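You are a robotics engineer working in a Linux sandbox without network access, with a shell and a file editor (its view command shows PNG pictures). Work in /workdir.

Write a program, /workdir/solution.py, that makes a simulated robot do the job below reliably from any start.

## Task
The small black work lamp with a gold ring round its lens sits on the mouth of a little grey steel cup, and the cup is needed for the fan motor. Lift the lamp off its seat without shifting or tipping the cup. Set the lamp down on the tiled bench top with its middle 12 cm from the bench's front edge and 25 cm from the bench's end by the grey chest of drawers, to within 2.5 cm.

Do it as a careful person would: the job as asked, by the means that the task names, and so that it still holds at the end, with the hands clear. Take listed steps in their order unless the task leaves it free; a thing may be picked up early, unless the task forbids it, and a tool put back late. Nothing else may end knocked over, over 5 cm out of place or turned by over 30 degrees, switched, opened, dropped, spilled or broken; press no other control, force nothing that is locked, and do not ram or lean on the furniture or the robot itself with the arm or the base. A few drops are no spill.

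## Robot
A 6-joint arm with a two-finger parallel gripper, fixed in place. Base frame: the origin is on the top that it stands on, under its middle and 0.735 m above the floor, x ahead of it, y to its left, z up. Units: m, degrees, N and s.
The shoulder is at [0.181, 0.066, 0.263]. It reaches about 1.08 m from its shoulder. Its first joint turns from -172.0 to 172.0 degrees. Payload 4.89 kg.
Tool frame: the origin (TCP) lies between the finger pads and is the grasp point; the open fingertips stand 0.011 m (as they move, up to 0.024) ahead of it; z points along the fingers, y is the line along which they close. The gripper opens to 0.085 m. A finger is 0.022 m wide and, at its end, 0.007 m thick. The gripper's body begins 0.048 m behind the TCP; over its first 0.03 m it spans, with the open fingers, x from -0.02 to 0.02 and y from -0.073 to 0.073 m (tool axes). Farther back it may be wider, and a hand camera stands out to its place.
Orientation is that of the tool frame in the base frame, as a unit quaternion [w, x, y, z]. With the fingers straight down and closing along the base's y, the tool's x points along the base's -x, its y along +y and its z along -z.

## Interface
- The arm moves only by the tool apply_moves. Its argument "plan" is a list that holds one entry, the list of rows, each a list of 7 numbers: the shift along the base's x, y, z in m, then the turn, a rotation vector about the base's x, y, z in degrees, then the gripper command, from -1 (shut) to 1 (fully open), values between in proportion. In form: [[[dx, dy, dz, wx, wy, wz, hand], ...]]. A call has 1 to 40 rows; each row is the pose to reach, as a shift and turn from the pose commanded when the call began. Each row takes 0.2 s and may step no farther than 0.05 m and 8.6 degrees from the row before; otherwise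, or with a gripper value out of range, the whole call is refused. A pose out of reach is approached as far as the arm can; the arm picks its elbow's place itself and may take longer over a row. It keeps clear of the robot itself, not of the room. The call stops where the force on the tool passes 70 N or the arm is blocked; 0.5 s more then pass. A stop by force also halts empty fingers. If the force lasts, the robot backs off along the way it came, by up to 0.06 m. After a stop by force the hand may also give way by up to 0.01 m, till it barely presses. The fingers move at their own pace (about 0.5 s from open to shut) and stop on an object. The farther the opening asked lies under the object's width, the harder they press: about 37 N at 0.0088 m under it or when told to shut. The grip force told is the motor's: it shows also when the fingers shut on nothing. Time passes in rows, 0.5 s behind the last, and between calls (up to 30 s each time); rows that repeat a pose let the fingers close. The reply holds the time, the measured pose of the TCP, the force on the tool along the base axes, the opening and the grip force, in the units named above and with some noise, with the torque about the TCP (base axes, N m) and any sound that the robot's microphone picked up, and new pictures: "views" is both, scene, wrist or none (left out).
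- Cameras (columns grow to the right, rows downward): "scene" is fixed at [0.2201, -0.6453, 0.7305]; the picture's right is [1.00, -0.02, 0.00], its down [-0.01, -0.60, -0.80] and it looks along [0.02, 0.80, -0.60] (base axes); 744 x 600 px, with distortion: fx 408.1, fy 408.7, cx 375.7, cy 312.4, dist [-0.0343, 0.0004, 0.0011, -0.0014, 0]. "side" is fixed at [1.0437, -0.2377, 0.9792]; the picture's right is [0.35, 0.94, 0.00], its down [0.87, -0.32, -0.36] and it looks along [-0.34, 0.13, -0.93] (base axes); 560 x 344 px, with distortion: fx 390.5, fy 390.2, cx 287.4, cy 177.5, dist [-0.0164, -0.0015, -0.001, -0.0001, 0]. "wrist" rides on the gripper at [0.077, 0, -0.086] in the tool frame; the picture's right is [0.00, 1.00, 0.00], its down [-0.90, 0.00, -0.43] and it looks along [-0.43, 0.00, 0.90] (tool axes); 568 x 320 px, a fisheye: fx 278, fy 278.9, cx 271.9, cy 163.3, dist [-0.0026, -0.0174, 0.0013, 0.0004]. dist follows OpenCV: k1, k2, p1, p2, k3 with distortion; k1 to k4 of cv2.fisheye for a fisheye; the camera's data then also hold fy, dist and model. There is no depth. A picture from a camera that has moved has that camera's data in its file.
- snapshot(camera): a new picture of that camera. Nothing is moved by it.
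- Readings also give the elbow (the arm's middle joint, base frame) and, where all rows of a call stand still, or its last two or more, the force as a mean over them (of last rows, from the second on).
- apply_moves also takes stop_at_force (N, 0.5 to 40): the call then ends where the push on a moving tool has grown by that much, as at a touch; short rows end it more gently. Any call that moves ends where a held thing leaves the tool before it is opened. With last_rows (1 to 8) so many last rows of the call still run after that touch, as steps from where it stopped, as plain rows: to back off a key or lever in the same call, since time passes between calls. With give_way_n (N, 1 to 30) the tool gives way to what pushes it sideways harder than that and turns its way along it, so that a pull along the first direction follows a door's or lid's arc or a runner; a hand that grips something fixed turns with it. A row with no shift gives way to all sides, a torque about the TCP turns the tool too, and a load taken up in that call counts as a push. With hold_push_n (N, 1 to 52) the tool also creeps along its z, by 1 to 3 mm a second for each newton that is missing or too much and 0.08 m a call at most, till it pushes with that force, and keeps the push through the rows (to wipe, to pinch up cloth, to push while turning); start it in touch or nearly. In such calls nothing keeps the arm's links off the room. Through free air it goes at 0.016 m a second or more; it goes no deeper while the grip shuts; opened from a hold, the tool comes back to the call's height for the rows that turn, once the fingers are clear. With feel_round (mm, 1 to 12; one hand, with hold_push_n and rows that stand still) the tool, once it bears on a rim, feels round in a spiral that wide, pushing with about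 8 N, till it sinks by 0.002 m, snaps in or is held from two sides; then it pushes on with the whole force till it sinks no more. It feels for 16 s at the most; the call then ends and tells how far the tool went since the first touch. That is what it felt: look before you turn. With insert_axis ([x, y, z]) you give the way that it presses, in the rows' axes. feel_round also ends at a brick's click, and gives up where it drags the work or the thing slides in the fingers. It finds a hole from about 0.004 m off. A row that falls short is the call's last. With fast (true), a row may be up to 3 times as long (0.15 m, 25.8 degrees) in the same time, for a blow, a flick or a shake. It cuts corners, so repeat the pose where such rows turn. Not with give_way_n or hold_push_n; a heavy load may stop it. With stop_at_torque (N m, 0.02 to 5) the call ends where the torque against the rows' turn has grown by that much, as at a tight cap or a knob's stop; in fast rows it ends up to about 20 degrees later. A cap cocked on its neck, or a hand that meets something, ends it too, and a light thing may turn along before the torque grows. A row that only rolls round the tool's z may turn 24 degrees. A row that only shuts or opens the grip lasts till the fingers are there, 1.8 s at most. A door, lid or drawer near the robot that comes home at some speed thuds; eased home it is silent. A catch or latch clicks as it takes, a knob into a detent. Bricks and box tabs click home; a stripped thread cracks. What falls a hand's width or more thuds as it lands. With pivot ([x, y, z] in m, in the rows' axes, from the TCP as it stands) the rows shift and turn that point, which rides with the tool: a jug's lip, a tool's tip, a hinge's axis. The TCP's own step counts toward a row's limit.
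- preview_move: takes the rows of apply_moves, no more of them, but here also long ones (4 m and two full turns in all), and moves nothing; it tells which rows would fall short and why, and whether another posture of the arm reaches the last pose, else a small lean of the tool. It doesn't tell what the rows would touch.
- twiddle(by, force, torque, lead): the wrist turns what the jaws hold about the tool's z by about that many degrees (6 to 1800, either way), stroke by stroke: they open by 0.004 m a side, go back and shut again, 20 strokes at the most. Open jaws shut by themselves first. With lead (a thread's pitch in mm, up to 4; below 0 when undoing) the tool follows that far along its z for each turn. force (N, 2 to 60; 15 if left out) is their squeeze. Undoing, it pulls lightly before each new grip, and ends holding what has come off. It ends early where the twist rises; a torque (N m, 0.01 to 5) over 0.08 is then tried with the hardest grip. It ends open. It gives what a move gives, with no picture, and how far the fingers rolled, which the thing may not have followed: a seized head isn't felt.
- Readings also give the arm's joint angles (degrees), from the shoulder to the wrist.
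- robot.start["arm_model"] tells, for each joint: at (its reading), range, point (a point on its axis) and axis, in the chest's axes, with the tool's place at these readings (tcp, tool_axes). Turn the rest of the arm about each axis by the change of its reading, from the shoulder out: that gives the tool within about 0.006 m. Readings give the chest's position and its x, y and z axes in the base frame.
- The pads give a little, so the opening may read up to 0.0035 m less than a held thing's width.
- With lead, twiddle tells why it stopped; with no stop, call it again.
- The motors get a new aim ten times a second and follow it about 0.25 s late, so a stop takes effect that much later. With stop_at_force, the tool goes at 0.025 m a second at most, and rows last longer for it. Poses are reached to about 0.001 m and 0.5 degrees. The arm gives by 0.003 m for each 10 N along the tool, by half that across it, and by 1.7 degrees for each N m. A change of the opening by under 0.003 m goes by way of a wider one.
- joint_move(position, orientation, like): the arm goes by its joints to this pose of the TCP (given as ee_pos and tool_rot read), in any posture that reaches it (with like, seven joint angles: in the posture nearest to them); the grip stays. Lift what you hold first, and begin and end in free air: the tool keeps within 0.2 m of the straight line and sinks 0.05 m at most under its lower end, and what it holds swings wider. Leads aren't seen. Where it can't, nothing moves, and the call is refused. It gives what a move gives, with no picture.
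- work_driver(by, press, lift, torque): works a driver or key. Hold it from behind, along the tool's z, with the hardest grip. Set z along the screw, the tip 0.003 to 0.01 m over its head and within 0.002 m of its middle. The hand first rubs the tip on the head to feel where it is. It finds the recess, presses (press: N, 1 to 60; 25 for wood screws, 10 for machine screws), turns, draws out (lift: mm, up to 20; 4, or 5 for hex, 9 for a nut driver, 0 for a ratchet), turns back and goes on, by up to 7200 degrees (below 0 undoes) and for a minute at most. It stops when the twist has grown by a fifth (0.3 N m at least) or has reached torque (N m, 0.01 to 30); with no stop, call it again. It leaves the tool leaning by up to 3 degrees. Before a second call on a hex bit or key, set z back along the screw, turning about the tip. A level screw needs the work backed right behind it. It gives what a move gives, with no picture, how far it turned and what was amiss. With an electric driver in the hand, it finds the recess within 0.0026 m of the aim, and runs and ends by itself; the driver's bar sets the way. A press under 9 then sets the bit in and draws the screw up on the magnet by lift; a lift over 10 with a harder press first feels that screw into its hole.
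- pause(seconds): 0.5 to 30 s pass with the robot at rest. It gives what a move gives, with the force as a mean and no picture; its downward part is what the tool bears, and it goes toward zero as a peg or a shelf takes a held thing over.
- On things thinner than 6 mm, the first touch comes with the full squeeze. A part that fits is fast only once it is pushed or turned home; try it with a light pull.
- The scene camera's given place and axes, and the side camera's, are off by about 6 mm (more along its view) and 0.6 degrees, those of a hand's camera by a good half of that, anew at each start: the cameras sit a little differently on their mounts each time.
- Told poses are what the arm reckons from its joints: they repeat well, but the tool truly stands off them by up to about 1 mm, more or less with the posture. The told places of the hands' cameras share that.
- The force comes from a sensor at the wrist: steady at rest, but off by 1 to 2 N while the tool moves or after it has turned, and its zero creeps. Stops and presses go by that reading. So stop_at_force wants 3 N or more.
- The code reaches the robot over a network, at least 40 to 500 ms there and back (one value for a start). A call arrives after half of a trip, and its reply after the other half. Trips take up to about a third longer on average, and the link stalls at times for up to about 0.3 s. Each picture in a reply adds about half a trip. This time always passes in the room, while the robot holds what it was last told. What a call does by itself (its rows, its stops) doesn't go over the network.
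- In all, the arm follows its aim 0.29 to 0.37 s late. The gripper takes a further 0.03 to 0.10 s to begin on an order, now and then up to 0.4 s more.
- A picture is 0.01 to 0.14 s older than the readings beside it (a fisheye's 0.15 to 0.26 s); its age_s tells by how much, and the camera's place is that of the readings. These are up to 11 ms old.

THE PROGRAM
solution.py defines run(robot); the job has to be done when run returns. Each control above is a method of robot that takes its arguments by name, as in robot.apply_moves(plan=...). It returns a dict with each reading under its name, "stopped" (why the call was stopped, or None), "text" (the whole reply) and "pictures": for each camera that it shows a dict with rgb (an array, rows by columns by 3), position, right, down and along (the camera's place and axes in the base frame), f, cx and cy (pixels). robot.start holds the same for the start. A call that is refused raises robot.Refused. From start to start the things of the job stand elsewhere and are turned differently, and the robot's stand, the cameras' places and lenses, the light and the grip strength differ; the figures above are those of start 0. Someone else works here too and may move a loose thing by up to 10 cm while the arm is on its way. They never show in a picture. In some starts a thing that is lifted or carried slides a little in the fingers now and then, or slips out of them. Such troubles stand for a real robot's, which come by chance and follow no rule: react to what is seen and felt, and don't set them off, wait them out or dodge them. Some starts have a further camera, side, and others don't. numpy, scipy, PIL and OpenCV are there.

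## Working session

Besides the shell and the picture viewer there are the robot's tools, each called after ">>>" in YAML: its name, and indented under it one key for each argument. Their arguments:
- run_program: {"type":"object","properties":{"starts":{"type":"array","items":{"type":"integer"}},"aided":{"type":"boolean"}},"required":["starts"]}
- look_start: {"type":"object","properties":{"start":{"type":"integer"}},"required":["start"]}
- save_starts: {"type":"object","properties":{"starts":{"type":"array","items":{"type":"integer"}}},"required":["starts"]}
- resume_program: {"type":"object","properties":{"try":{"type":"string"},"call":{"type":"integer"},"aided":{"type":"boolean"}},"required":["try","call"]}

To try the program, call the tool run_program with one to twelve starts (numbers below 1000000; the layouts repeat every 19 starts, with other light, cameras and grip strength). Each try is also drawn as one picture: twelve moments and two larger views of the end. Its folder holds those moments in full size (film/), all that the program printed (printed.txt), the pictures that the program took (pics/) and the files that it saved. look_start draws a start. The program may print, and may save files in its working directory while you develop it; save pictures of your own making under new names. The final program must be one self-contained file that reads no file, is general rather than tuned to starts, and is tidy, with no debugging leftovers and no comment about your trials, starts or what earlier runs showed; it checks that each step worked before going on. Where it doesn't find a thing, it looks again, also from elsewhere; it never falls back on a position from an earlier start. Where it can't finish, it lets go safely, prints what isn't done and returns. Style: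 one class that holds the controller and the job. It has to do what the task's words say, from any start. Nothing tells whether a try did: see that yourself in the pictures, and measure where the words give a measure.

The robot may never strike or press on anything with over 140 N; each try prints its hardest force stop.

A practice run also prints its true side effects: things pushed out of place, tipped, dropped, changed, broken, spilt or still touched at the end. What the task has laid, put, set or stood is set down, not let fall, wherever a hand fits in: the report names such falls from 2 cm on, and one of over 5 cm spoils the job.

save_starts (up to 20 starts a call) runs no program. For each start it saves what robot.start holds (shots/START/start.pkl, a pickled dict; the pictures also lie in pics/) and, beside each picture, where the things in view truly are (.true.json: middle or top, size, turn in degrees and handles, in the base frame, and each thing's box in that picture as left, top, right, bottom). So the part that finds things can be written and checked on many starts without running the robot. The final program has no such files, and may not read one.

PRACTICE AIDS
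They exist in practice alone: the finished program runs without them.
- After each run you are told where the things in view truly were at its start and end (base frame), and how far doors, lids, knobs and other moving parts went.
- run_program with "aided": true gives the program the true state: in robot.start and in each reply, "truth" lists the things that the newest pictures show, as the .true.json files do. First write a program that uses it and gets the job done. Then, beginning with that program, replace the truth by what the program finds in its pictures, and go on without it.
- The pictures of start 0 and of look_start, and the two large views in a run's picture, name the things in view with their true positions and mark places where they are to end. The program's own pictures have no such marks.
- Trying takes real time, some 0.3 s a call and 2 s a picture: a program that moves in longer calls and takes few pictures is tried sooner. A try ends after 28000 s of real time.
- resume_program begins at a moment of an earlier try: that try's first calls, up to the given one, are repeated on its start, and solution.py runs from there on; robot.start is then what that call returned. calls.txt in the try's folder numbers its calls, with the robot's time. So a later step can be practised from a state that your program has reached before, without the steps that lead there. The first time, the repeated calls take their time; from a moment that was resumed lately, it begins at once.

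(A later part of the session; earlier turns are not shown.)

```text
stopped in row 11: the force on the tool changed by as much as was asked; the commanded pose now lies on the row's line, as far along as the tool got
open 41.9 [1.0349, -0.01, 0.028] 172.4 None [-0.13, -0.01, -0.5] 0.0698 0.1 L [1.041, -0.01, 0.016] 0.0 0 C [0.754, 0.0, 0.011] []
up 44.4 [1.0056, -0.0098, 0.1203] 171.4 None [-0.2, 0.0, -0.75] 0.0698 0.0 L [1.041, -0.01, 0.016] 0.0 0 C [0.754, 0.0, 0.011] []

start 3: the program ran to its end; ended at 44 s after 18 calls; force stops 0; side effects: none; picture: runs/005_start3/film.png
truly, at the start (base frame, m): small work lamp middle [0.689, -0.006, 0.038], turned 0.0 degrees; tiled bench top top [0.35, 0.0, 0.0], turned 0.0 degrees; soldering gun plug middle [0.424, 0.168, 0.039], turned -9.0 degrees; power strip switch middle [0.43, 0.2, 0.03], turned to 12.0 degrees (shut -12.0, open 12.0); soldering gun cord middle [0.421, 0.229, 0.023]; power strip middle [0.437, 0.247, 0.014], turned -9.0 degrees; steel wire middle [0.5, 0.397, 0.047], turned 0.0 degrees; red analogue probe middle [0.466, 0.381, 0.049], turned -71.0 degrees; thermostat middle [0.586, 0.39, 0.055], turned 35.0 degrees; steel cap middle [0.577, 0.341, 0.008], turned 0.0 degrees; black analogue probe middle [0.371, 0.403, 0.049], turned -148.0 degrees; steel motor cap middle [0.689, 0.0, 0.011], turned 0.0 degrees; paper scrap middle [0.381, 0.416, 0.045], its own corners [[0.368, 0.381, 0.045], [0.411, 0.394, 0.045], [0.394, 0.452, 0.045], [0.351, 0.439, 0.045]], 100% lying open; red multimeter probe middle [0.284, 0.32, 0.004], turned 160.0 degrees; brass fitting middle [0.547, 0.443, 0.063], turned 23.0 degrees; fan plug middle [0.655, 0.372, 0.034], turned -10.0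 degrees
truly, at the end (base frame, m): small work lamp middle [1.09, -0.011, 0.016], turned 0.0 degrees; tiled bench top top [0.35, 0.0, 0.0], turned 0.0 degrees; work lamp button middle [1.105, 0.003, 0.029], slid to -0.0 (shut 0.0, open 0.002); block battery middle [1.03, 0.209, 0.01], turned 170.0 degrees; block battery middle [1.09, 0.209, 0.01], turned -170.0 degrees; cartridge fuse middle [1.03, 0.298, 0.006], turned 0.0 degrees; cartridge fuse middle [1.091, 0.298, 0.006], turned 20.0 degrees; dusting brush middle [1.218, 0.239, 0.006], turned 80.0 degrees; fan cord middle [0.837, 0.273, 0.007]; steel motor cap middle [0.689, 0.0, 0.011], turned 0.0 degrees
truly, parts that move: power strip switch turns from -12 (shut) to 12 (open) degrees: 12 at the start, 12 to 12 on the way, 12 at the end; work lamp button slides from 0 (shut) to 2 (open) mm: -0 at the start, -0 to -0 on the way, -0 at the end
 1.69] 0.085 0.0 L [0.689, -0.006, 0.038] 0.0 1 C None []
s 15.8 [1.0708, -0.0904, 0.2005] 169.1 None [-0.87, 0.01, 1.17] 0.085 0.0 L [0.689, -0.006, 0.038] 0.0 1 C [0.689, 0.0, 0.011] []
hover 19.1 [0.6834, -0.0063, 0.1402] 165.9 None [-1.86, 0.53, 1.76] 0.085 0.1 L [0.689, -0.006, 0.038] 0.0 1 C [0.689, 0.0, 0.011] []
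hover 20.6 [0.6837, -0.0054, 0.0908] 165.4 None [-1.61, 0.21, 1.7] 0.085 0.2 L [0.689, -0.006, 0.038] 0.0 1 C [0.689, 0.0, 0.011] []
hover 21.8 [0.6846, -0.006, 0.0907] 165.9 None [-1.39, 0.51, 1.91] 0.085 0.0 L [0.689, -0.006, 0.038] 0.0 1 C [0.689, 0.0, 0.011] []
down 24.5 [0.6839, -0.006, 0.0496] 165.4 None [-0.07, -0.84, 0.16] 0.085 0.0 L [0.689, -0.006, 0.038] 0.0 1 C [0.689, 0.0, 0.011] []
pre 25.8 [0.6838, -0.006, 0.0495] 165.4 None [-0.09, -0.81, 0.19] 0.0554 0.1 L [0.689, -0.006, 0.038] 0.0 1 C [0.689, 0.0, 0.011] []
close 28.1 [0.6838, -0.0061, 0.0496] 165.4 None [-0.17, -0.69, 0.25] 0.0413 38.8 L [0.689, -0.006, 0.038] 0.0 0 C [0.689, 0.0, 0.011] []
lift 30.0 [0.6838, -0.0062, 0.0658] 165.9 None [-0.31, -0.47, -1.08] 0.0413 38.5 L [0.689, -0.006, 0.054] -1.0 1 C [0.689, 0.0, 0.011] []
carry 35.2 [1.0847, -0.0096, 0.0653] 172.6 None [-0.01, -0.66, -1.16] 0.041 37.8 L [1.09, -0.01, 0.05] 0.0 3 C [0.689, 0.0, 0.011] []
lower 37.1 [1.0856, -0.0099, 0.035] 172.1 None [-0.24, -0.61, -1.28] 0.041 38.2 L [1.091, -0.01, 0.02] 0.0 3 C [0.689, 0.0, 0.011] []
touch 39.4 [1.0856, -0.0108, 0.0316] 172.5 stopped in row 8: the force on the tool changed by as much as was asked; the commanded pose now lies on the row's line, as far along as the tool got None 0.041 38.0 L [1.091, -0.011, 0.017] 0.0 3 C [0.689, 0.0, 0.011] []
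clock: 39.4
ee_pos: [1.0856, -0.0108, 0.0316]
tool_rot: [0.0, 0.952, -0.002, 0.306]
force: [0.2, 0.5, 0.1]
moment: [-0.06, 0.04, -0.05]
gripper_width: 0.041
grip_force: 38.0
joint angles: [-9.4, 84.8, 0.0, 24.8, 144.9, 84.6, 172.5]
elbow: [0.479, -0.0619, 0.3018]
joints allow a turn about the tool's z of: [0.0, -340.0]
chest position: [-0.0001, -0.0001, 0.263]
chest axes: [[1.0, 0.0, 0.0], [0.0, 1.0, 0.0], [0.0, 0.0, 1.0]]
stopped in row 8: the force on the tool changed by as much as was asked; the commanded pose now lies on the row's line, as far along as the tool got
open 41.6 [1.0854, -0.0107, 0.0311] 172.5 None [0.35, 0.43, -0.04] 0.0698 0.1 L [1.09, -0.011, 0.016] 0.0 0 C [0.689, 0.0, 0.011] []
up 44.0 [1.0549, -0.0095, 0.1206] 172.3 None [0.17, 0.31, -0.3] 0.0698 0.1 L [1.09, -0.011, 0.016] 0.0 0 C [0.689, 0.0, 0.011] []

start 4: the program ran to its end; ended at 43 s after 18 calls; force stops 0; side effects: none; picture: runs/005_start4/film.png
truly, at the start (base frame, m): small work lamp middle [0.87, -0.058, 0.038], turned 0.0 degrees; tiled bench top top [0.35, 0.0, 0.0], turned 0.0 degrees; soldering gun plug middle [0.424, 0.168, 0.039], turned -9.0 degrees; power strip switch middle [0.43, 0.2, 0.03], turned to 12.0 degrees (shut -12.0, open 12.0); soldering gun cord middle [0.421, 0.229, 0.023]; power strip middle [0.437, 0.247, 0.014], turned -9.0 degrees; steel motor cap middle [0.87, -0.052, 0.011], turned 0.0 degrees; steel cap middle [0.577, 0.341, 0.008], turned 0.0 degrees; thermostat middle [0.586, 0.39, 0.055], turned 35.0 degrees; fan plug middle [0.655, 0.372, 0.034], turned -10.0 degrees; socket block middle [0.655, 0.372, 0.012], turned -10.0 degrees; fan cord middle [0.837, 0.273, 0.007]; steel wire middle [0.5, 0.397, 0.047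], turned 0.0 degrees; washer middle [0.545, 0.407, 0.046], turned 0.0 degrees; washer middle [0.529, 0.409, 0.046], turned 0.0 degrees; red analogue probe middle [0.466, 0.381, 0.049], turned -71.0 degrees
truly, at the end (base frame, m): small work lamp middle [1.09, -0.01, 0.016], turned 0.0 degrees; tiled bench top top [0.35, 0.0, 0.0], turned 0.0 degrees; work lamp button middle [1.105, 0.003, 0.029], slid to -0.0 (shut 0.0, open 0.002); steel motor cap middle [0.87, -0.052, 0.011], turned 0.0 degrees; block battery middle [1.03, 0.209, 0.01], turned 170.0 degrees; block battery middle [1.09, 0.209, 0.01], turned -170.0 degrees; cartridge fuse middle [1.03, 0.298, 0.006], turned 0.0 degrees; cartridge fuse middle [1.091, 0.298, 0.006], turned 20.0 degrees; dusting brush middle [1.218, 0.239, 0.006], turned 80.0 degrees; fan cord middle [0.837, 0.273, 0.007]
truly, parts that move: power strip switch turns from -12 (shut) to 12 (open) degrees: 12 at the start, 12 to 12 on the way, 12 at the end; work lamp button slides from 0 (shut) to 2 (open) mm: -0 at the start, -0 to -0 on the way, -0 at the end
8] 0.0 1 C [0.87, -0.052, 0.011] []
s 15.9 [1.0703, -0.0902, 0.2002] 169.1 None [-2.8, 1.45, -0.89] 0.0853 0.1 L [0.87, -0.058, 0.038] 0.0 1 C [0.87, -0.052, 0.011] []
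hover 18.3 [0.865, -0.0576, 0.1405] 166.1 None [-3.79, 1.87, -0.99] 0.0853 0.0 L [0.87, -0.058, 0.038] 0.0 1 C [0.87, -0.052, 0.011] []
hover 19.8 [0.8647, -0.0585, 0.0899] 166.0 None [-2.77, 1.59, -0.94] 0.0853 0.1 L [0.87, -0.058, 0.038] 0.0 1 C [0.87, -0.052, 0.011] []
hover 21.2 [0.8647, -0.0577, 0.0913] 166.1 None [-3.1, 1.69, -0.61] 0.0853 0.0 L [0.87, -0.058, 0.038] 0.0 1 C [0.87, -0.052, 0.011] []
down 24.0 [0.8652, -0.058, 0.0506] 165.5 None [0.1, -0.11, -0.02] 0.0853 0.1 L [0.87, -0.058, 0.038] 0.0 1 C [0.87, -0.052, 0.011] []
pre 25.3 [0.8652, -0.058, 0.0506] 165.5 None [0.06, -0.07, -0.11] 0.0551 0.1 L [0.87, -0.058, 0.038] 0.0 1 C [0.87, -0.052, 0.011] []
close 27.7 [0.8651, -0.0581, 0.0506] 165.5 None [-0.08, -0.02, 0.07] 0.0413 39.3 L [0.87, -0.058, 0.038] 0.0 1 C [0.87, -0.052, 0.011] []
lift 29.6 [0.8653, -0.0579, 0.065] 166.1 None [-0.06, -0.06, -1.53] 0.0413 39.4 L [0.87, -0.058, 0.052] 0.0 1 C [0.87, -0.052, 0.011] []
carry 33.2 [1.0851, -0.0101, 0.0657] 172.5 None [0.21, 0.01, -1.13] 0.0413 38.9 L [1.09, -0.01, 0.053] -1.0 1 C [0.87, -0.052, 0.011] []
lower 35.1 [1.0849, -0.0102, 0.0345] 172.5 None [0.04, 0.27, -0.64] 0.0413 38.5 L [1.09, -0.01, 0.022] -1.0 1 C [0.87, -0.052, 0.011] []
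touch 38.0 [1.0852, -0.0101, 0.0285] 172.0 stopped in row 11: the force on the tool changed by as much as was asked; the commanded pose now lies on the row's line, as far along as the tool got None 0.0413 38.6 L [1.09, -0.01, 0.016] 0.0 1 C [0.87, -0.052, 0.011] []
clock: 38.0
ee_pos: [1.0852, -0.0101, 0.0285]
tool_rot: [0.0, 0.952, 0.003, 0.307]
force: [0.0, 0.1, 0.4]
moment: [-0.04, -0.04, 0.0]
gripper_width: 0.0413
grip_force: 38.6
joint angles: [-9.4, 85.0, 0.0, 24.9, 145.3, 84.4, 172.0]
elbow: [0.479, -0.0621, 0.2999]
joints allow a turn about the tool's z of: [0.0, -340.0]
chest position: [0.0001, 0.0, 0.2631]
chest axes: [[1.0, 0.0, 0.0], [0.0, 1.0, 0.0], [0.0, 0.0, 1.0]]
stopped in row 11: the force on the tool changed by as much as was asked; the commanded pose now lies on the row's line, as far along as the tool got
open 40.3 [1.0851, -0.0101, 0.0282] 172.0 None [-0.07, 0.03, -0.24] 0.0705 0.1 L [1.09, -0.01, 0.016] 0.0 0 C [0.87, -0.052, 0.011] []
up 42.9 [1.0548, -0.0099, 0.1204] 172.3 None [0.27, -0.36, -0.82] 0.0705 0.0 L [1.09, -0.01, 0.016] 0.0 0 C [0.87, -0.052, 0.011] []

start 5: the program ran to its end; ended at 44 s after 18 calls; force stops 0; side effects: none; picture: runs/005_start5/film.png
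truly, at the start (base frame, m): small work lamp middle [0.814, -0.006, 0.038], turned 0.0 degrees; tiled bench top top [0.35, 0.0, 0.0], turned 0.0 degrees; black analogue probe middle [0.371, 0.403, 0.049], turned -148.0 degrees; power strip switch middle [0.43, 0.2, 0.03], turned to 12.0 degrees (shut -12.0, open 12.0); soldering gun cord middle [0.421, 0.229, 0.023]; power circuit board middle [0.289, 0.444, 0.094], turned 13.0 degrees; soldering gun plug middle [0.424, 0.168, 0.039], turned -9.0 degrees; red analogue probe middle [0.466, 0.381, 0.049], turned -71.0 degrees; soldering gun trigger middle [0.397, 0.488, 0.1], slid to -0.0 (shut 0.0, open 0.004); paper scrap middle [0.381, 0.416, 0.045], its own corners [[0.368, 0.381, 0.045], [0.411, 0.394, 0.045], [0.394, 0.452, 0.045], [0.351, 0.439, 0.045]], 100% lying open; white connector middle [0.35, 0.43, 0.051], turned 0.0 degrees; power strip middle [0.437, 0.247, 0.014], turned -9.0 degrees; food box lid middle [0.294, 0.455, 0.081], turned -22.0 degrees; steel wire middle [0.5, 0.397, 0.047], turned 0.0 degrees; red clip jaw middle [0.237, 0.369, 0.052], turned to -0.0 degrees (shut 0.0, open 28.0); crocodile clip middle [0.238, 0.37, 0.047], turned 50.0 degrees
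truly, at the end (base frame, m): small work lamp middle [1.091, -0.01, 0.016], turned 0.0 degrees; tiled bench top top [0.35, 0.0, 0.0], turned 0.0 degrees; work lamp button middle [1.106, 0.003, 0.029], slid to -0.0 (shut 0.0, open 0.002); block battery middle [1.03, 0.209, 0.01], turned 170.0 degrees; block battery middle [1.09, 0.209, 0.01], turned -170.0 degrees; steel motor cap middle [0.814, 0.0, 0.011], turned 0.0 degrees; cartridge fuse middle [1.03, 0.298, 0.006], turned 0.0 degrees; cartridge fuse middle [1.091, 0.298, 0.006], turned 20.0 degrees; dusting brush middle [1.218, 0.239, 0.006], turned 80.0 degrees; fan cord middle [0.837, 0.273, 0.007]
truly, parts that move: power strip switch turns from -12 (shut) to 12 (open) degrees: 12 at the start, 12 to 12 on the way, 12 at the end; soldering gun trigger slides from 0 (shut) to 4 (open) mm: -0 at the start, -0 to -0 on the way, -0 at the end; red clip jaw turns from 0 (shut) to 28 (open) degrees: -0 at the start, -0 to -0 on the way, -0 at the end; work lamp button slides from 0 (shut) to 2 (open) mm: -0 at the start, -0 to -0 on the way, -0 at the end
52 0.1 L [0.814, -0.006, 0.038] 0.0 1 C [0.814, 0.0, 0.011] []
s 16.2 [1.0702, -0.0897, 0.1999] 169.2 None [1.68, -0.11, 2.4] 0.0852 0.1 L [0.814, -0.006, 0.038] 0.0 1 C [0.814, 0.0, 0.011] []
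hover 19.0 [0.8088, -0.006, 0.1407] 168.8 None [0.53, 0.33, 3.25] 0.0852 0.1 L [0.814, -0.006, 0.038] 0.0 1 C [0.814, 0.0, 0.011] []
hover 20.6 [0.8091, -0.0063, 0.0902] 168.2 None [1.41, -0.02, 2.91] 0.0852 0.1 L [0.814, -0.006, 0.038] 0.0 1 C [0.814, 0.0, 0.011] []
hover 22.0 [0.8091, -0.0062, 0.0901] 168.7 None [1.46, 0.13, 2.64] 0.0852 0.1 L [0.814, -0.006, 0.038] 0.0 1 C [0.814, 0.0, 0.011] []
down 24.8 [0.8088, -0.0059, 0.0509] 168.8 None [-0.16, 0.0, 0.29] 0.0852 0.0 L [0.814, -0.006, 0.038] 0.0 1 C [0.814, 0.0, 0.011] []
pre 26.1 [0.8088, -0.0059, 0.0508] 168.8 None [-0.16, -0.21, 0.19] 0.0552 0.1 L [0.814, -0.006, 0.038] 0.0 1 C [0.814, 0.0, 0.011] []
close 28.5 [0.8088, -0.0059, 0.0509] 168.8 None [-0.18, -0.16, 0.61] 0.0408 40.4 L [0.814, -0.006, 0.038] 0.0 0 C [0.814, 0.0, 0.011] []
lift 30.5 [0.809, -0.0057, 0.0656] 168.4 None [-0.42, -0.06, -0.8] 0.0408 40.0 L [0.814, -0.006, 0.052] 1.0 1 C [0.814, 0.0, 0.011] []
carry 34.5 [1.0852, -0.0099, 0.0654] 172.4 None [0.59, -0.17, -0.52] 0.0408 39.8 L [1.09, -0.01, 0.052] 0.0 0 C [0.814, 0.0, 0.011] []
lower 36.5 [1.0852, -0.01, 0.0348] 172.4 None [-0.23, 0.12, -0.49] 0.0408 40.3 L [1.09, -0.01, 0.022] 0.0 0 C [0.814, 0.0, 0.011] []
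touch 39.3 [1.0852, -0.01, 0.0286] 172.5 stopped in row 11: the force on the tool changed by as much as was asked; the commanded pose now lies on the row's line, as far along as the tool got None 0.0408 40.3 L [1.091, -0.01, 0.016] 0.0 0 C [0.814, 0.0, 0.011] []
clock: 39.3
ee_pos: [1.0852, -0.01, 0.0286]
tool_rot: [0.002, 0.95, 0.0, 0.312]
force: [1.3, 0.2, 0.9]
moment: [-0.02, 0.14, -0.02]
gripper_width: 0.0408
grip_force: 40.3
joint angles: [-9.4, 84.8, 0.0, 25.6, 146.3, 84.7, 172.5]
elbow: [0.4792, -0.0622, 0.3019]
joints allow a turn about the tool's z of: [0.0, -340.0]
chest position: [-0.0001, 0.0002, 0.2629]
chest axes: [[1.0, 0.0, 0.0], [0.0, 1.0, 0.0], [0.0, 0.0, 1.0]]
stopped in row 11: the force on the tool changed by as much as was asked; the commanded pose now lies on the row's line, as far along as the tool got
open 41.6 [1.0851, -0.01, 0.0285] 172.5 None [0.86, -0.1, 0.24] 0.0699 0.1 L [1.091, -0.01, 0.016] 0.0 0 C [0.814, 0.0, 0.011] []
up 44.1 [1.0547, -0.01, 0.1209] 172.4 None [0.59, -0.25, -0.53] 0.0699 0.1 L [1.091, -0.01, 0.016] 0.0 0 C [0.814, 0.0, 0.011] []

start 9: the program ran to its end; ended at 41 s after 18 calls; force stops 0; side effects: none; picture: runs/005_start9/film.png
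truly, at the start (base frame, m): small work lamp middle [1.015, -0.006, 0.038], turned 0.0 degrees; tiled bench top top [0.35, 0.0, 0.0], turned 0.0 degrees; soldering gun plug middle [0.424, 0.168, 0.039], turned -9.0 degrees; power strip switch middle [0.43, 0.2, 0.03], turned to 12.0 degrees (shut -12.0, open 12.0); soldering gun cord middle [0.421, 0.229, 0.023]; power strip middle [0.437, 0.247, 0.014], turned -9.0 degrees; steel cap middle [0.577, 0.341, 0.008], turned 0.0 degrees; steel wire middle [0.5, 0.397, 0.047], turned 0.0 degrees; thermostat middle [0.586, 0.39, 0.055], turned 35.0 degrees; red analogue probe middle [0.466, 0.381, 0.049], turned -71.0 degrees; fan plug middle [0.655, 0.372, 0.034], turned -10.0 degrees; red multimeter probe middle [0.284, 0.32, 0.004], turned 160.0 degrees; black analogue probe middle [0.371, 0.403, 0.049], turned -148.0 degrees; screw middle [0.495, 0.445, 0.062], turned -28.0 degrees; brass fitting middle [0.547, 0.443, 0.063], turned 23.0 degrees; socket block middle [0.655, 0.372, 0.012], turned -10.0 degrees
truly, at the end (base frame, m): small work lamp middle [1.09, -0.008, 0.016], turned -1.0 degrees; tiled bench top top [0.35, 0.0, 0.0], turned 0.0 degrees; work lamp button middle [1.106, 0.005, 0.029], slid to -0.0 (shut 0.0, open 0.002); steel motor cap middle [1.015, 0.0, 0.011], turned 0.0 degrees; block battery middle [1.03, 0.209, 0.01], turned 170.0 degrees; block battery middle [1.09, 0.209, 0.01], turned -170.0 degrees; cartridge fuse middle [1.03, 0.298, 0.006], turned 0.0 degrees; cartridge fuse middle [1.091, 0.298, 0.006], turned 20.0 degrees; dusting brush middle [1.218, 0.239, 0.006], turned 80.0 degrees; fan cord middle [0.837, 0.273, 0.007]
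truly, parts that move: power strip switch turns from -12 (shut) to 12 (open) degrees: 12 at the start, 12 to 12 on the way, 12 at the end; work lamp button slides from 0 (shut) to 2 (open) mm: -0 at the start, -0 to -0 on the way, -0 at the end
 L [1.015, -0.006, 0.038] 0.0 1 C [1.015, 0.0, 0.011] []
s 16.5 [1.0704, -0.0902, 0.2003] 168.6 None [-4.24, -0.91, 1.33] 0.0852 0.0 L [1.015, -0.006, 0.038] 0.0 1 C [1.015, 0.0, 0.011] []
hover 18.3 [1.01, -0.0061, 0.1401] 171.6 None [-3.58, -1.0, 0.8] 0.0852 0.1 L [1.015, -0.006, 0.038] 0.0 1 C [1.015, 0.0, 0.011] []
hover 20.0 [1.0095, -0.0063, 0.0905] 171.6 None [-3.29, -1.04, 1.55] 0.0852 0.1 L [1.015, -0.006, 0.038] 0.0 1 C [1.015, 0.0, 0.011] []
hover 21.4 [1.0105, -0.0062, 0.0906] 171.1 None [-3.62, -0.99, 1.32] 0.0852 0.0 L [1.015, -0.006, 0.038] 0.0 1 C [1.015, 0.0, 0.011] []
down 24.3 [1.0099, -0.0056, 0.0508] 171.6 None [0.48, 0.22, 0.14] 0.0852 0.0 L [1.015, -0.006, 0.038] 0.0 1 C [1.015, 0.0, 0.011] []
pre 25.7 [1.0099, -0.0057, 0.0508] 171.6 None [0.39, 0.12, -0.13] 0.0553 0.0 L [1.015, -0.006, 0.038] 0.0 1 C [1.015, 0.0, 0.011] []
close 28.1 [1.0099, -0.0058, 0.0508] 171.6 None [0.52, 0.15, 0.0] 0.0408 20.8 L [1.015, -0.005, 0.038] 1.0 0 C [1.015, 0.0, 0.011] []
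lift 30.2 [1.0097, -0.006, 0.0655] 171.6 None [0.45, 0.49, -2.02] 0.0412 21.0 L [1.015, -0.004, 0.04] -1.0 0 C [1.015, 0.0, 0.011] []
carry 32.2 [1.0851, -0.0097, 0.0653] 172.1 None [1.11, 0.0, -0.78] 0.0412 20.9 L [1.09, -0.008, 0.04] 0.0 0 C [1.015, 0.0, 0.011] []
lower 34.3 [1.0856, -0.0097, 0.041] 172.6 None [-2.47, 0.17, 7.67] 0.0412 20.6 L [1.09, -0.008, 0.016] -1.0 0 C [1.015, 0.0, 0.011] []
touch 36.0 [1.0856, -0.0097, 0.041] 172.5 stopped in row 5: the force on the tool changed by as much as was asked; the commanded pose now lies on the row's line, as far along as the tool got None 0.0412 21.5 L [1.09, -0.008, 0.016] -1.0 0 C [1.015, 0.0, 0.011] []
clock: 36.0
ee_pos: [1.0856, -0.0097, 0.041]
tool_rot: [0.001, 0.95, -0.001, 0.312]
force: [-0.2, 0.1, 0.7]
moment: [-0.02, 0.05, 0.0]
gripper_width: 0.0412
grip_force: 21.5
joint angles: [-9.3, 83.6, 0.0, 26.2, 145.7, 84.6, 172.5]
elbow: [0.478, -0.0618, 0.3099]
joints allow a turn about the tool's z of: [0.0, -340.0]
chest position: [-0.0001, 0.0001, 0.2631]
chest axes: [[1.0, 0.0, 0.0], [0.0, 1.0, 0.0], [0.0, 0.0, 1.0]]
stopped in row 5: the force on the tool changed by as much as was asked; the commanded pose now lies on the row's line, as far along as the tool got
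open 38.6 [1.0859, -0.0098, 0.0406] 172.5 None [0.77, 0.35, 0.26] 0.0699 0.1 L [1.09, -0.008, 0.016] -1.0 0 C [1.015, 0.0, 0.011] []
up 40.9 [1.0546, -0.0105, 0.1201] 171.8 None [0.77, 0.68, -0.53] 0.0699 0.1 L [1.09, -0.008, 0.016] -1.0 0 C [1.015, 0.0, 0.011] []

start 10: the program ran to its end; ended at 48 s after 18 calls; force stops 0; side effects: none; picture: runs/005_start10/film.png
truly, at the start (base frame, m): small work lamp middle [0.843, -0.006, 0.038], turned 0.0 degrees; tiled bench top top [0.25, 0.0, 0.0], turned 0.0 degrees; steel motor cap middle [0.843, 0.0, 0.011], turned 0.0 degrees; fan cord middle [0.737, 0.273, 0.007]
truly, at the end (base frame, m): small work lamp middle [0.99, -0.011, 0.016], turned 0.0 degrees; tiled bench top top [0.25, 0.0, 0.0], turned 0.0 degrees; work lamp button middle [1.005, 0.003, 0.029], slid to -0.0 (shut 0.0, open 0.002); steel motor cap middle [0.843, 0.0, 0.011], turned 0.0 degrees; block battery middle [0.93, 0.209, 0.01], turned 170.0 degrees; block battery middle [0.99, 0.209, 0.01], turned -170.0 degrees; cartridge fuse middle [0.93, 0.298, 0.006], turned 0.0 degrees; cartridge fuse middle [0.991, 0.298, 0.006], turned 20.0 degrees; dusting brush middle [1.118, 0.239, 0.006], turned 80.0 degrees; fan cord middle [0.737, 0.273, 0.007]
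truly, parts that move: power strip switch turns from -12 (shut) to 12 (open) degrees: 12 at the start, 12 to 12 on the way, 12 at the end; work lamp button slides from 0 (shut) to 2 (open) mm: -0 at the start, -0 to -0 on the way, -0 at the end
2 L [0.843, -0.006, 0.038] 0.0 1 C [0.843, 0.0, 0.011] []
s 17.7 [1.0701, -0.0902, 0.1996] 169.3 None [-1.23, 5.13, -1.12] 0.0851 0.0 L [0.843, -0.006, 0.038] 0.0 1 C [0.843, 0.0, 0.011] []
hover 20.6 [0.8383, -0.0058, 0.1409] 169.2 None [-1.75, 5.14, -0.39] 0.0851 0.0 L [0.843, -0.006, 0.038] 0.0 1 C [0.843, 0.0, 0.011] []
hover 22.4 [0.8377, -0.0065, 0.09] 168.8 None [-0.57, 4.93, -0.24] 0.0851 0.1 L [0.843, -0.006, 0.038] 0.0 1 C [0.843, 0.0, 0.011] []
hover 24.1 [0.8378, -0.0063, 0.091] 169.3 None [-1.31, 4.7, -0.33] 0.0851 0.1 L [0.843, -0.006, 0.038] 0.0 1 C [0.843, 0.0, 0.011] []
down 27.2 [0.8381, -0.005, 0.0507] 169.3 None [0.22, -0.44, 0.63] 0.0851 0.1 L [0.843, -0.006, 0.038] 0.0 1 C [0.843, 0.0, 0.011] []
pre 28.9 [0.8381, -0.005, 0.0507] 169.3 None [0.22, -0.12, 0.36] 0.0552 0.0 L [0.843, -0.006, 0.038] 0.0 1 C [0.843, 0.0, 0.011] []
close 31.4 [0.838, -0.005, 0.0508] 169.3 None [0.23, -0.28, 0.62] 0.0408 36.6 L [0.843, -0.005, 0.038] 1.0 0 C [0.843, 0.0, 0.011] []
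lift 33.6 [0.8381, -0.0062, 0.0652] 169.4 None [0.17, 0.29, -0.52] 0.0408 37.0 L [0.843, -0.006, 0.052] 1.0 1 C [0.843, 0.0, 0.011] []
carry 36.7 [0.9853, -0.0099, 0.0653] 170.8 None [0.04, 0.76, -0.27] 0.0408 36.7 L [0.99, -0.01, 0.052] 1.0 0 C [0.843, 0.0, 0.011] []
lower 39.0 [0.9854, -0.0097, 0.0349] 171.9 None [-0.06, 0.38, -0.14] 0.0408 36.0 L [0.99, -0.01, 0.022] 0.0 1 C [0.843, 0.0, 0.011] []
touch 42.1 [0.9851, -0.0107, 0.0287] 171.1 stopped in row 11: the force on the tool changed by as much as was asked; the commanded pose now lies on the row's line, as far along as the tool got None 0.0408 36.7 L [0.99, -0.011, 0.016] 1.0 0 C [0.843, 0.0, 0.011] []
clock: 42.1
ee_pos: [0.9851, -0.0107, 0.0287]
tool_rot: [0.002, 0.951, 0.002, 0.308]
force: [1.8, 0.3, 0.7]
moment: [-0.09, 0.11, -0.02]
gripper_width: 0.0408
grip_force: 36.7
joint angles: [-10.6, 67.9, 0.0, 63.0, 166.4, 84.0, 171.1]
elbow: [0.448, -0.0648, 0.4229]
joints allow a turn about the tool's z of: [0.0, -340.0]
chest position: [0.0, 0.0001, 0.263]
chest axes: [[1.0, 0.0, 0.0], [0.0, 1.0, 0.0], [0.0, 0.0, 1.0]]
stopped in row 11: the force on the tool changed by as much as was asked; the commanded pose now lies on the row's line, as far along as the tool got
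open 44.7 [0.985, -0.0095, 0.0286] 171.2 None [1.06, 0.26, -0.75] 0.0701 0.1 L [0.99, -0.011, 0.016] 0.0 0 C [0.843, 0.0, 0.011] []
up 47.4 [0.9543, -0.011, 0.1202] 171.3 None [0.63, -0.05, -0.36] 0.0701 0.1 L [0.99, -0.011, 0.016] 0.0 0 C [0.843, 0.0, 0.011] []

start 12: the program ran to its end; ended at 43 s after 18 calls; force stops 0; side effects: none; picture: runs/005_start12/film.png
truly, at the start (base frame, m): small work lamp middle [1.023, -0.006, 0.038], turned 0.0 degrees; tiled bench top top [0.35, 0.0, 0.0], turned 0.0 degrees; soldering gun plug middle [0.424, 0.168, 0.039], turned -9.0 degrees; power strip switch middle [0.43, 0.2, 0.03], turned to 12.0 degrees (shut -12.0, open 12.0); soldering gun cord middle [0.421, 0.229, 0.023]; power strip middle [0.437, 0.247, 0.014], turned -9.0 degrees; steel cap middle [0.577, 0.341, 0.008], turned 0.0 degrees; red multimeter probe middle [0.284, 0.32, 0.004], turned 160.0 degrees; steel wire middle [0.5, 0.397, 0.047], turned 0.0 degrees; red analogue probe middle [0.466, 0.381, 0.049], turned -71.0 degrees; thermostat middle [0.586, 0.39, 0.055], turned 35.0 degrees; black analogue probe middle [0.371, 0.403, 0.049], turned -148.0 degrees; paper scrap middle [0.381, 0.416, 0.045], its own corners [[0.368, 0.381, 0.045], [0.411, 0.394, 0.045], [0.394, 0.452, 0.045], [0.351, 0.439, 0.045]], 100% lying open; fan plug middle [0.655, 0.372, 0.034], turned -10.0 degrees; red clip lead middle [0.222, 0.317, 0.015]; screw middle [0.495, 0.445, 0.062], turned -28.0 degrees
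truly, at the end (base frame, m): small work lamp middle [1.09, -0.009, 0.016], turned 0.0 degrees; tiled bench top top [0.35, 0.0, 0.0], turned 0.0 degrees; work lamp button middle [1.105, 0.004, 0.029], slid to -0.0 (shut 0.0, open 0.002); steel motor cap middle [1.023, 0.0, 0.011], turned 0.0 degrees; block battery middle [1.03, 0.209, 0.01], turned 170.0 degrees; block battery middle [1.09, 0.209, 0.01], turned -170.0 degrees; cartridge fuse middle [1.03, 0.298, 0.006], turned 0.0 degrees; cartridge fuse middle [1.091, 0.298, 0.006], turned 20.0 degrees; dusting brush middle [1.218, 0.239, 0.006], turned 80.0 degrees; fan cord middle [0.837, 0.273, 0.007]
truly, parts that move: power strip switch turns from -12 (shut) to 12 (open) degrees: 12 at the start, 12 to 12 on the way, 12 at the end; work lamp button slides from 0 (shut) to 2 (open) mm: -0 at the start, -0 to -0 on the way, -0 at the end
 [1.023, -0.006, 0.038] 0.0 1 C [1.023, 0.0, 0.011] []
s 16.6 [1.0699, -0.0898, 0.2007] 169.0 None [-0.75, 1.83, -0.01] 0.085 0.1 L [1.023, -0.006, 0.038] 0.0 1 C [1.023, 0.0, 0.011] []
hover 18.4 [1.0186, -0.0066, 0.1404] 171.5 None [-0.93, 1.87, 0.08] 0.085 0.0 L [1.023, -0.006, 0.038] 0.0 1 C [1.023, 0.0, 0.011] []
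hover 20.1 [1.0179, -0.0056, 0.0906] 171.5 None [-0.32, 2.36, 0.3] 0.085 0.1 L [1.023, -0.006, 0.038] 0.0 1 C [1.023, 0.0, 0.011] []
hover 21.5 [1.0179, -0.0056, 0.0906] 171.5 None [-0.65, 2.38, 0.43] 0.085 0.0 L [1.023, -0.006, 0.038] 0.0 1 C [1.023, 0.0, 0.011] []
down 24.4 [1.0181, -0.0064, 0.0504] 171.7 None [0.02, -0.64, -0.12] 0.085 0.2 L [1.023, -0.006, 0.038] 0.0 1 C [1.023, 0.0, 0.011] []
pre 25.8 [1.0181, -0.0064, 0.0503] 171.7 None [0.12, -0.45, -0.23] 0.0554 0.1 L [1.023, -0.006, 0.038] 0.0 1 C [1.023, 0.0, 0.011] []
close 28.3 [1.0181, -0.0064, 0.0504] 171.7 None [-0.06, -0.32, -0.01] 0.041 22.5 L [1.023, -0.006, 0.038] 0.0 1 C [1.023, 0.0, 0.011] []
lift 30.4 [1.0183, -0.0065, 0.0651] 171.5 None [0.36, -0.3, -1.3] 0.041 22.2 L [1.023, -0.006, 0.053] 0.0 0 C [1.023, 0.0, 0.011] []
carry 32.4 [1.0848, -0.0097, 0.0657] 172.4 None [0.18, -0.82, -1.06] 0.041 22.5 L [1.09, -0.009, 0.053] 0.0 0 C [1.023, 0.0, 0.011] []
lower 34.5 [1.0847, -0.0098, 0.0345] 172.4 None [0.16, -0.63, -0.48] 0.041 22.3 L [1.09, -0.009, 0.022] 0.0 0 C [1.023, 0.0, 0.011] []
touch 37.5 [1.0853, -0.0098, 0.0282] 172.5 stopped in row 11: the force on the tool changed by as much as was asked; the commanded pose now lies on the row's line, as far along as the tool got None 0.041 21.9 L [1.09, -0.009, 0.016] 0.0 0 C [1.023, 0.0, 0.011] []
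clock: 37.5
ee_pos: [1.0853, -0.0098, 0.0282]
tool_rot: [-0.002, 0.951, -0.001, 0.31]
force: [-0.1, 0.2, 0.6]
moment: [-0.04, -0.07, -0.02]
gripper_width: 0.041
grip_force: 21.9
joint angles: [-9.4, 84.9, 0.0, 25.3, 145.9, 84.2, 172.5]
elbow: [0.4789, -0.062, 0.3009]
joints allow a turn about the tool's z of: [0.0, -340.0]
chest position: [0.0001, -0.0, 0.2629]
chest axes: [[1.0, 0.0, 0.0], [0.0, 1.0, 0.0], [0.0, 0.0, 1.0]]
stopped in row 11: the force on the tool changed by as much as was asked; the commanded pose now lies on the row's line, as far along as the tool got
open 39.9 [1.0852, -0.0098, 0.028] 172.5 None [-0.29, 0.26, 0.28] 0.0706 0.1 L [1.09, -0.009, 0.016] 0.0 0 C [1.023, 0.0, 0.011] []
up 42.4 [1.0546, -0.0098, 0.1206] 172.2 None [0.15, 0.16, -1.09] 0.0706 0.0 L [1.09, -0.009, 0.016] 0.0 0 C [1.023, 0.0, 0.011] []

start 14: the program ran to its end; ended at 50 s after 18 calls; force stops 0; side effects: none; picture: runs/005_start14/film.png
truly, at the start (base frame, m): small work lamp middle [0.679, -0.006, 0.038], turned 0.0 degrees; tiled bench top top [0.35, 0.0, 0.0], turned 0.0 degrees; stout screwdriver middle [0.568, 0.488, 0.099], turned 50.0 degrees; steel wire middle [0.5, 0.397, 0.047], turned 0.0 degrees; red analogue probe middle [0.466, 0.381, 0.049], turned -71.0 degrees; thermostat middle [0.586, 0.39, 0.055], turned 35.0 degrees; brass fitting middle [0.547, 0.443, 0.063], turned 23.0 degrees; small flat screwdriver middle [0.531, 0.493, 0.07], turned -5.0 degrees; soldering gun trigger middle [0.397, 0.488, 0.1], slid to -0.0 (shut 0.0, open 0.004); screw middle [0.486, 0.474, 0.058], turned -90.0 degrees; screw middle [0.484, 0.486, 0.065], turned -93.0 degrees; small flat screwdriver middle [0.532, 0.492, 0.056], turned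 0.0 degrees; screw middle [0.503, 0.475, 0.057], turned 93.0 degrees; small flat screwdriver middle [0.571, 0.492, 0.056], turned -1.0 degrees; soldering gun middle [0.391, 0.497, 0.106], turned 2.0 degrees; fine flat screwdriver middle [0.536, 0.608, 0.131], turned -3.0 degrees
truly, at the end (base frame, m): small work lamp middle [1.09, -0.009, 0.016], turned 0.0 degrees; tiled bench top top [0.35, 0.0, 0.0], turned 0.0 degrees; work lamp button middle [1.105, 0.004, 0.029], slid to -0.0 (shut 0.0, open 0.002); block battery middle [1.03, 0.209, 0.01], turned 170.0 degrees; block battery middle [1.09, 0.209, 0.01], turned -170.0 degrees; cartridge fuse middle [1.03, 0.298, 0.006], turned 0.0 degrees; cartridge fuse middle [1.091, 0.298, 0.006], turned 20.0 degrees; dusting brush middle [1.218, 0.239, 0.006], turned 80.0 degrees; fan cord middle [0.837, 0.273, 0.007]; steel motor cap middle [0.679, 0.0, 0.011], turned 0.0 degrees
truly, parts that move: soldering gun trigger slides from 0 (shut) to 4 (open) mm: -0 at the start, -0 to -0 on the way, -0 at the end; power strip switch turns from -12 (shut) to 12 (open) degrees: 12 at the start, 12 to 12 on the way, 12 at the end; work lamp button slides from 0 (shut) to 2 (open) mm: -0 at the start, -0 to -0 on the way, -0 at the end
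5] 0.0851 0.0 L [0.679, -0.006, 0.038] 0.0 1 C None []
s 17.4 [1.0699, -0.0902, 0.1999] 169.2 None [-0.2, -0.98, 0.11] 0.0851 0.0 L [0.679, -0.006, 0.038] 0.0 1 C [0.679, 0.0, 0.011] []
hover 21.1 [0.6747, -0.006, 0.141] 165.6 None [-1.38, -0.78, -0.04] 0.0851 0.0 L [0.679, -0.006, 0.038] 0.0 1 C [0.679, 0.0, 0.011] []
hover 22.9 [0.6738, -0.0063, 0.0907] 165.0 None [-0.13, -1.02, 0.07] 0.0851 0.1 L [0.679, -0.006, 0.038] 0.0 1 C [0.679, 0.0, 0.011] []
hover 24.5 [0.6738, -0.0062, 0.0906] 165.6 None [-0.48, -0.94, 0.2] 0.0851 0.0 L [0.679, -0.006, 0.038] 0.0 1 C [0.679, 0.0, 0.011] []
down 27.6 [0.6742, -0.0054, 0.0502] 165.6 None [0.11, 0.03, -0.31] 0.0851 0.1 L [0.679, -0.006, 0.038] 0.0 1 C [0.679, 0.0, 0.011] []
pre 29.2 [0.6742, -0.0054, 0.0502] 165.6 None [0.13, 0.08, -0.49] 0.0551 0.1 L [0.679, -0.006, 0.038] 0.0 1 C [0.679, 0.0, 0.011] []
close 31.9 [0.6741, -0.0054, 0.0502] 165.6 None [0.13, 0.1, -0.23] 0.0411 30.5 L [0.679, -0.006, 0.038] 0.0 1 C [0.679, 0.0, 0.011] []
lift 34.1 [0.6743, -0.0058, 0.0655] 165.2 None [0.03, 0.27, -1.23] 0.0411 30.2 L [0.679, -0.006, 0.053] 0.0 1 C [0.679, 0.0, 0.011] []
carry 39.7 [1.0848, -0.0106, 0.0651] 172.1 None [0.6, -0.05, -1.33] 0.0411 30.0 L [1.09, -0.011, 0.05] 0.0 3 C [0.679, 0.0, 0.011] []
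lower 42.0 [1.0851, -0.0096, 0.0347] 172.7 None [-0.01, 0.06, -0.84] 0.0411 30.2 L [1.09, -0.01, 0.02] 0.0 3 C [0.679, 0.0, 0.011] []
touch 44.6 [1.0854, -0.0099, 0.0315] 172.5 stopped in row 9: the force on the tool changed by as much as was asked; the commanded pose now lies on the row's line, as far along as the tool got None 0.0411 29.9 L [1.09, -0.01, 0.017] 0.0 3 C [0.679, 0.0, 0.011] []
clock: 44.6
ee_pos: [1.0854, -0.0099, 0.0315]
tool_rot: [0.003, 0.952, -0.001, 0.307]
force: [0.5, -0.2, 0.9]
moment: [0.04, 0.05, 0.01]
gripper_width: 0.0411
grip_force: 29.9
joint angles: [-9.2, 84.7, 0.0, 25.0, 145.1, 85.0, 172.5]
elbow: [0.4789, -0.0611, 0.3021]
joints allow a turn about the tool's z of: [0.0, -340.0]
chest position: [-0.0002, 0.0, 0.2629]
chest axes: [[1.0, 0.0, 0.0], [0.0, 1.0, 0.0], [0.0, 0.0, 1.0]]
stopped in row 9: the force on the tool changed by as much as was asked; the commanded pose now lies on the row's line, as far along as the tool got
open 47.1 [1.0854, -0.01, 0.0314] 172.0 None [0.37, -0.25, -0.32] 0.0703 0.2 L [1.09, -0.009, 0.016] 0.0 0 C [0.679, 0.0, 0.011] []
up 49.8 [1.0549, -0.0095, 0.1199] 172.4 None [0.28, -0.65, -0.68] 0.0703 0.1 L [1.09, -0.009, 0.016] 0.0 0 C [0.679, 0.0, 0.011] []

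start 16: the program ran to its end; ended at 51 s after 18 calls; force stops 0; side effects: none; picture: runs/005_start16/film.png
truly, at the start (base frame, m): small work lamp middle [0.87, -0.049, 0.038], turned 0.0 degrees; tiled bench top top [0.35, 0.0, 0.0], turned 0.0 degrees; soldering gun plug middle [0.424, 0.168, 0.039], turned -9.0 degrees; power strip switch middle [0.43, 0.2, 0.03], turned to 12.0 degrees (shut -12.0, open 12.0); steel motor cap middle [0.87, -0.043, 0.011], turned 0.0 degrees; soldering gun cord middle [0.421, 0.229, 0.023]
truly, at the end (base frame, m): small work lamp middle [1.091, -0.01, 0.016], turned 0.0 degrees; tiled bench top top [0.35, 0.0, 0.0], turned 0.0 degrees; work lamp button middle [1.106, 0.004, 0.029], slid to -0.0 (shut 0.0, open 0.002); steel motor cap middle [0.87, -0.043, 0.011], turned 0.0 degrees; block battery middle [1.03, 0.209, 0.01], turned 170.0 degrees; block battery middle [1.09, 0.209, 0.01], turned -170.0 degrees; cartridge fuse middle [1.03, 0.298, 0.006], turned 0.0 degrees; cartridge fuse middle [1.091, 0.298, 0.006], turned 20.0 degrees; dusting brush middle [1.218, 0.239, 0.006], turned 80.0 degrees; fan cord middle [0.837, 0.273, 0.007]
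truly, parts that move: power strip switch turns from -12 (shut) to 12 (open) degrees: 12 at the start, 12 to 12 on the way, 12 at the end; work lamp button slides from 0 (shut) to 2 (open) mm: -0 at the start, -0 to -0 on the way, -0 at the end
0.038] 0.0 1 C [0.87, -0.043, 0.011] []
s 18.3 [1.07, -0.0903, 0.2004] 169.0 None [0.18, 1.85, 3.85] 0.0851 0.1 L [0.87, -0.049, 0.038] 0.0 1 C [0.87, -0.043, 0.011] []
hover 21.1 [0.8656, -0.0486, 0.1405] 166.6 None [-0.56, 1.88, 3.96] 0.0851 0.1 L [0.87, -0.049, 0.038] 0.0 1 C [0.87, -0.043, 0.011] []
hover 23.1 [0.8649, -0.049, 0.0904] 166.6 None [0.6, 2.01, 3.94] 0.0851 0.1 L [0.87, -0.049, 0.038] 0.0 1 C [0.87, -0.043, 0.011] []
hover 24.9 [0.8649, -0.049, 0.0905] 166.6 None [0.23, 2.05, 3.81] 0.0851 0.2 L [0.87, -0.049, 0.038] 0.0 1 C [0.87, -0.043, 0.011] []
down 28.0 [0.8649, -0.0496, 0.0508] 166.5 None [0.22, 0.18, 0.28] 0.0851 0.1 L [0.87, -0.049, 0.038] 0.0 1 C [0.87, -0.043, 0.011] []
pre 29.8 [0.865, -0.0496, 0.0508] 166.5 None [0.25, 0.03, 0.35] 0.055 0.1 L [0.87, -0.049, 0.038] 0.0 1 C [0.87, -0.043, 0.011] []
close 32.7 [0.8649, -0.0495, 0.0509] 166.5 None [0.17, -0.28, 0.57] 0.0413 30.2 L [0.87, -0.049, 0.038] 0.0 0 C [0.87, -0.043, 0.011] []
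lift 35.1 [0.8647, -0.0491, 0.0647] 166.2 None [-0.08, 0.35, -0.99] 0.0413 30.2 L [0.87, -0.049, 0.051] 0.0 1 C [0.87, -0.043, 0.011] []
carry 39.1 [1.0851, -0.0099, 0.0656] 172.7 None [0.51, -0.29, -0.62] 0.0413 30.5 L [1.091, -0.009, 0.053] -1.0 1 C [0.87, -0.043, 0.011] []
lower 41.5 [1.0853, -0.0096, 0.0345] 172.5 None [0.25, -0.1, -0.5] 0.0413 30.1 L [1.09, -0.009, 0.021] -1.0 0 C [0.87, -0.043, 0.011] []
touch 44.8 [1.0854, -0.0099, 0.0287] 172.1 stopped in row 11: the force on the tool changed by as much as was asked; the commanded pose now lies on the row's line, as far along as the tool got None 0.0413 30.1 L [1.091, -0.01, 0.016] 0.0 1 C [0.87, -0.043, 0.011] []
clock: 44.8
ee_pos: [1.0854, -0.0099, 0.0287]
tool_rot: [-0.001, 0.952, 0.003, 0.307]
force: [-0.2, 0.2, 0.7]
moment: [-0.01, -0.1, -0.01]
gripper_width: 0.0413
grip_force: 30.1
joint angles: [-9.4, 85.0, 0.0, 24.6, 144.9, 84.3, 172.1]
elbow: [0.4789, -0.0621, 0.3]
joints allow a turn about the tool's z of: [0.0, -340.0]
chest position: [0.0001, -0.0001, 0.263]
chest axes: [[1.0, 0.0, 0.0], [0.0, 1.0, 0.0], [0.0, 0.0, 1.0]]
stopped in row 11: the force on the tool changed by as much as was asked; the commanded pose now lies on the row's line, as far along as the tool got
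open 47.6 [1.0853, -0.0099, 0.0283] 172.1 None [-0.31, -0.02, 0.0] 0.0701 0.0 L [1.091, -0.01, 0.016] 0.0 0 C [0.87, -0.043, 0.011] []
up 50.4 [1.0547, -0.01, 0.1208] 172.4 None [-0.09, 0.04, -0.75] 0.0704 0.1 L [1.091, -0.01, 0.016] 0.0 0 C [0.87, -0.043, 0.011] []

start 18: the program ran to its end; ended at 44 s after 18 calls; force stops 0; side effects: none; picture: runs/005_start18/film.png
truly, at the start (base frame, m): small work lamp middle [0.87, 0.066, 0.038], turned 0.0 degrees; tiled bench top top [0.35, 0.0, 0.0], turned 0.0 degrees; soldering gun plug middle [0.424, 0.168, 0.039], turned -9.0 degrees; power strip switch middle [0.43, 0.2, 0.03], turned to 12.0 degrees (shut -12.0, open 12.0); soldering gun cord middle [0.421, 0.229, 0.023]; power strip middle [0.437, 0.247, 0.014], turned -9.0 degrees; red multimeter probe middle [0.284, 0.32, 0.004], turned 160.0 degrees; red analogue probe middle [0.466, 0.381, 0.049], turned -71.0 degrees; black analogue probe middle [0.371, 0.403, 0.049], turned -148.0 degrees; paper scrap middle [0.381, 0.416, 0.045], its own corners [[0.368, 0.381, 0.045], [0.411, 0.394, 0.045], [0.394, 0.452, 0.045], [0.351, 0.439, 0.045]], 100% lying open; steel wire middle [0.5, 0.397, 0.047], turned 0.0 degrees; red clip jaw middle [0.237, 0.369, 0.052], turned to -0.0 degrees (shut 0.0, open 28.0); white connector middle [0.35, 0.43, 0.051], turned 0.0 degrees; crocodile clip middle [0.238, 0.37, 0.047], turned 50.0 degrees; red clip lead middle [0.222, 0.317, 0.015]; power circuit board middle [0.289, 0.444, 0.094], turned 13.0 degrees
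truly, at the end (base frame, m): small work lamp middle [1.091, -0.01, 0.016], turned 0.0 degrees; tiled bench top top [0.35, 0.0, 0.0], turned 0.0 degrees; work lamp button middle [1.106, 0.004, 0.029], slid to -0.0 (shut 0.0, open 0.002); steel motor cap middle [0.87, 0.072, 0.011], turned 0.0 degrees; block battery middle [1.03, 0.209, 0.01], turned 170.0 degrees; block battery middle [1.09, 0.209, 0.01], turned -170.0 degrees; cartridge fuse middle [1.03, 0.298, 0.006], turned 0.0 degrees; cartridge fuse middle [1.091, 0.298, 0.006], turned 20.0 degrees; dusting brush middle [1.218, 0.239, 0.006], turned 80.0 degrees; fan cord middle [0.837, 0.273, 0.007]
truly, parts that move: power strip switch turns from -12 (shut) to 12 (open) degrees: 12 at the start, 12 to 12 on the way, 12 at the end; red clip jaw turns from 0 (shut) to 28 (open) degrees: -0 at the start, -0 to -0 on the way, -0 at the end; work lamp button slides from 0 (shut) to 2 (open) mm: -0 at the start, -0 to -0 on the way, -0 at the end; fan dial turns from 90 (shut) to 180 (open) degrees: 90 at the start, 90 to 90 on the way, 90 at the end
.73, -0.63] 0.0852 0.0 L [0.87, 0.066, 0.038] 0.0 1 C [0.87, 0.072, 0.011] []
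s 16.4 [1.0703, -0.0901, 0.201] 169.4 None [5.08, 4.84, -1.02] 0.0852 0.0 L [0.87, 0.066, 0.038] 0.0 1 C [0.87, 0.072, 0.011] []
hover 19.0 [0.865, 0.0662, 0.1401] 174.6 None [3.72, 4.51, -1.04] 0.0852 0.1 L [0.87, 0.066, 0.038] 0.0 1 C [0.87, 0.072, 0.011] []
hover 20.6 [0.8648, 0.0659, 0.0908] 174.7 None [4.34, 4.48, -0.55] 0.0852 0.0 L [0.87, 0.066, 0.038] 0.0 1 C [0.87, 0.072, 0.011] []
hover 21.9 [0.8647, 0.0658, 0.0898] 174.6 None [4.5, 4.42, -0.91] 0.0852 0.0 L [0.87, 0.066, 0.038] 0.0 1 C [0.87, 0.072, 0.011] []
down 24.7 [0.8652, 0.066, 0.0509] 175.2 None [-0.32, 0.09, 0.67] 0.0852 0.0 L [0.87, 0.066, 0.038] 0.0 1 C [0.87, 0.072, 0.011] []
pre 26.1 [0.8652, 0.066, 0.0509] 175.2 None [-0.29, 0.14, 0.7] 0.0552 0.2 L [0.87, 0.066, 0.038] 0.0 1 C [0.87, 0.072, 0.011] []
close 28.5 [0.8652, 0.066, 0.051] 175.2 None [-0.39, 0.15, 0.64] 0.0413 35.5 L [0.87, 0.066, 0.038] 0.0 0 C [0.87, 0.072, 0.011] []
lift 30.5 [0.8649, 0.0659, 0.0652] 174.6 None [-0.41, 0.4, -1.21] 0.0413 35.3 L [0.87, 0.066, 0.052] 0.0 0 C [0.87, 0.072, 0.011] []
carry 34.1 [1.0848, -0.0102, 0.0658] 172.4 None [-0.09, 0.19, -0.57] 0.0413 35.3 L [1.09, -0.01, 0.052] 0.0 1 C [0.87, 0.072, 0.011] []
lower 36.1 [1.0858, -0.0097, 0.0343] 172.2 None [-0.11, 0.11, -0.75] 0.0413 35.5 L [1.091, -0.01, 0.021] 0.0 0 C [0.87, 0.072, 0.011] []
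touch 38.6 [1.0855, -0.0099, 0.0291] 172.5 stopped in row 9: the force on the tool changed by as much as was asked; the commanded pose now lies on the row's line, as far along as the tool got None 0.0413 35.1 L [1.091, -0.01, 0.016] 0.0 0 C [0.87, 0.072, 0.011] []
clock: 38.6
ee_pos: [1.0855, -0.0099, 0.0291]
tool_rot: [-0.001, 0.95, 0.0, 0.312]
force: [-0.2, 0.4, 0.9]
moment: [-0.08, 0.04, -0.04]
gripper_width: 0.0413
grip_force: 35.1
joint angles: [-9.4, 84.8, 0.0, 25.4, 146.1, 84.3, 172.5]
elbow: [0.479, -0.062, 0.301]
joints allow a turn about the tool's z of: [0.0, -340.0]
chest position: [-0.0002, 0.0, 0.263]
chest axes: [[1.0, 0.0, 0.0], [0.0, 1.0, 0.0], [0.0, 0.0, 1.0]]
stopped in row 9: the force on the tool changed by as much as was asked; the commanded pose now lies on the row's line, as far along as the tool got
open 41.0 [1.0855, -0.01, 0.029] 172.5 None [0.16, 0.24, 0.54] 0.0701 0.1 L [1.091, -0.01, 0.016] 0.0 0 C [0.87, 0.072, 0.011] []
up 43.5 [1.0549, -0.0097, 0.1208] 172.1 None [-0.26, 0.04, 0.26] 0.0701 0.1 L [1.091, -0.01, 0.016] 0.0 0 C [0.87, 0.072, 0.011] []
```

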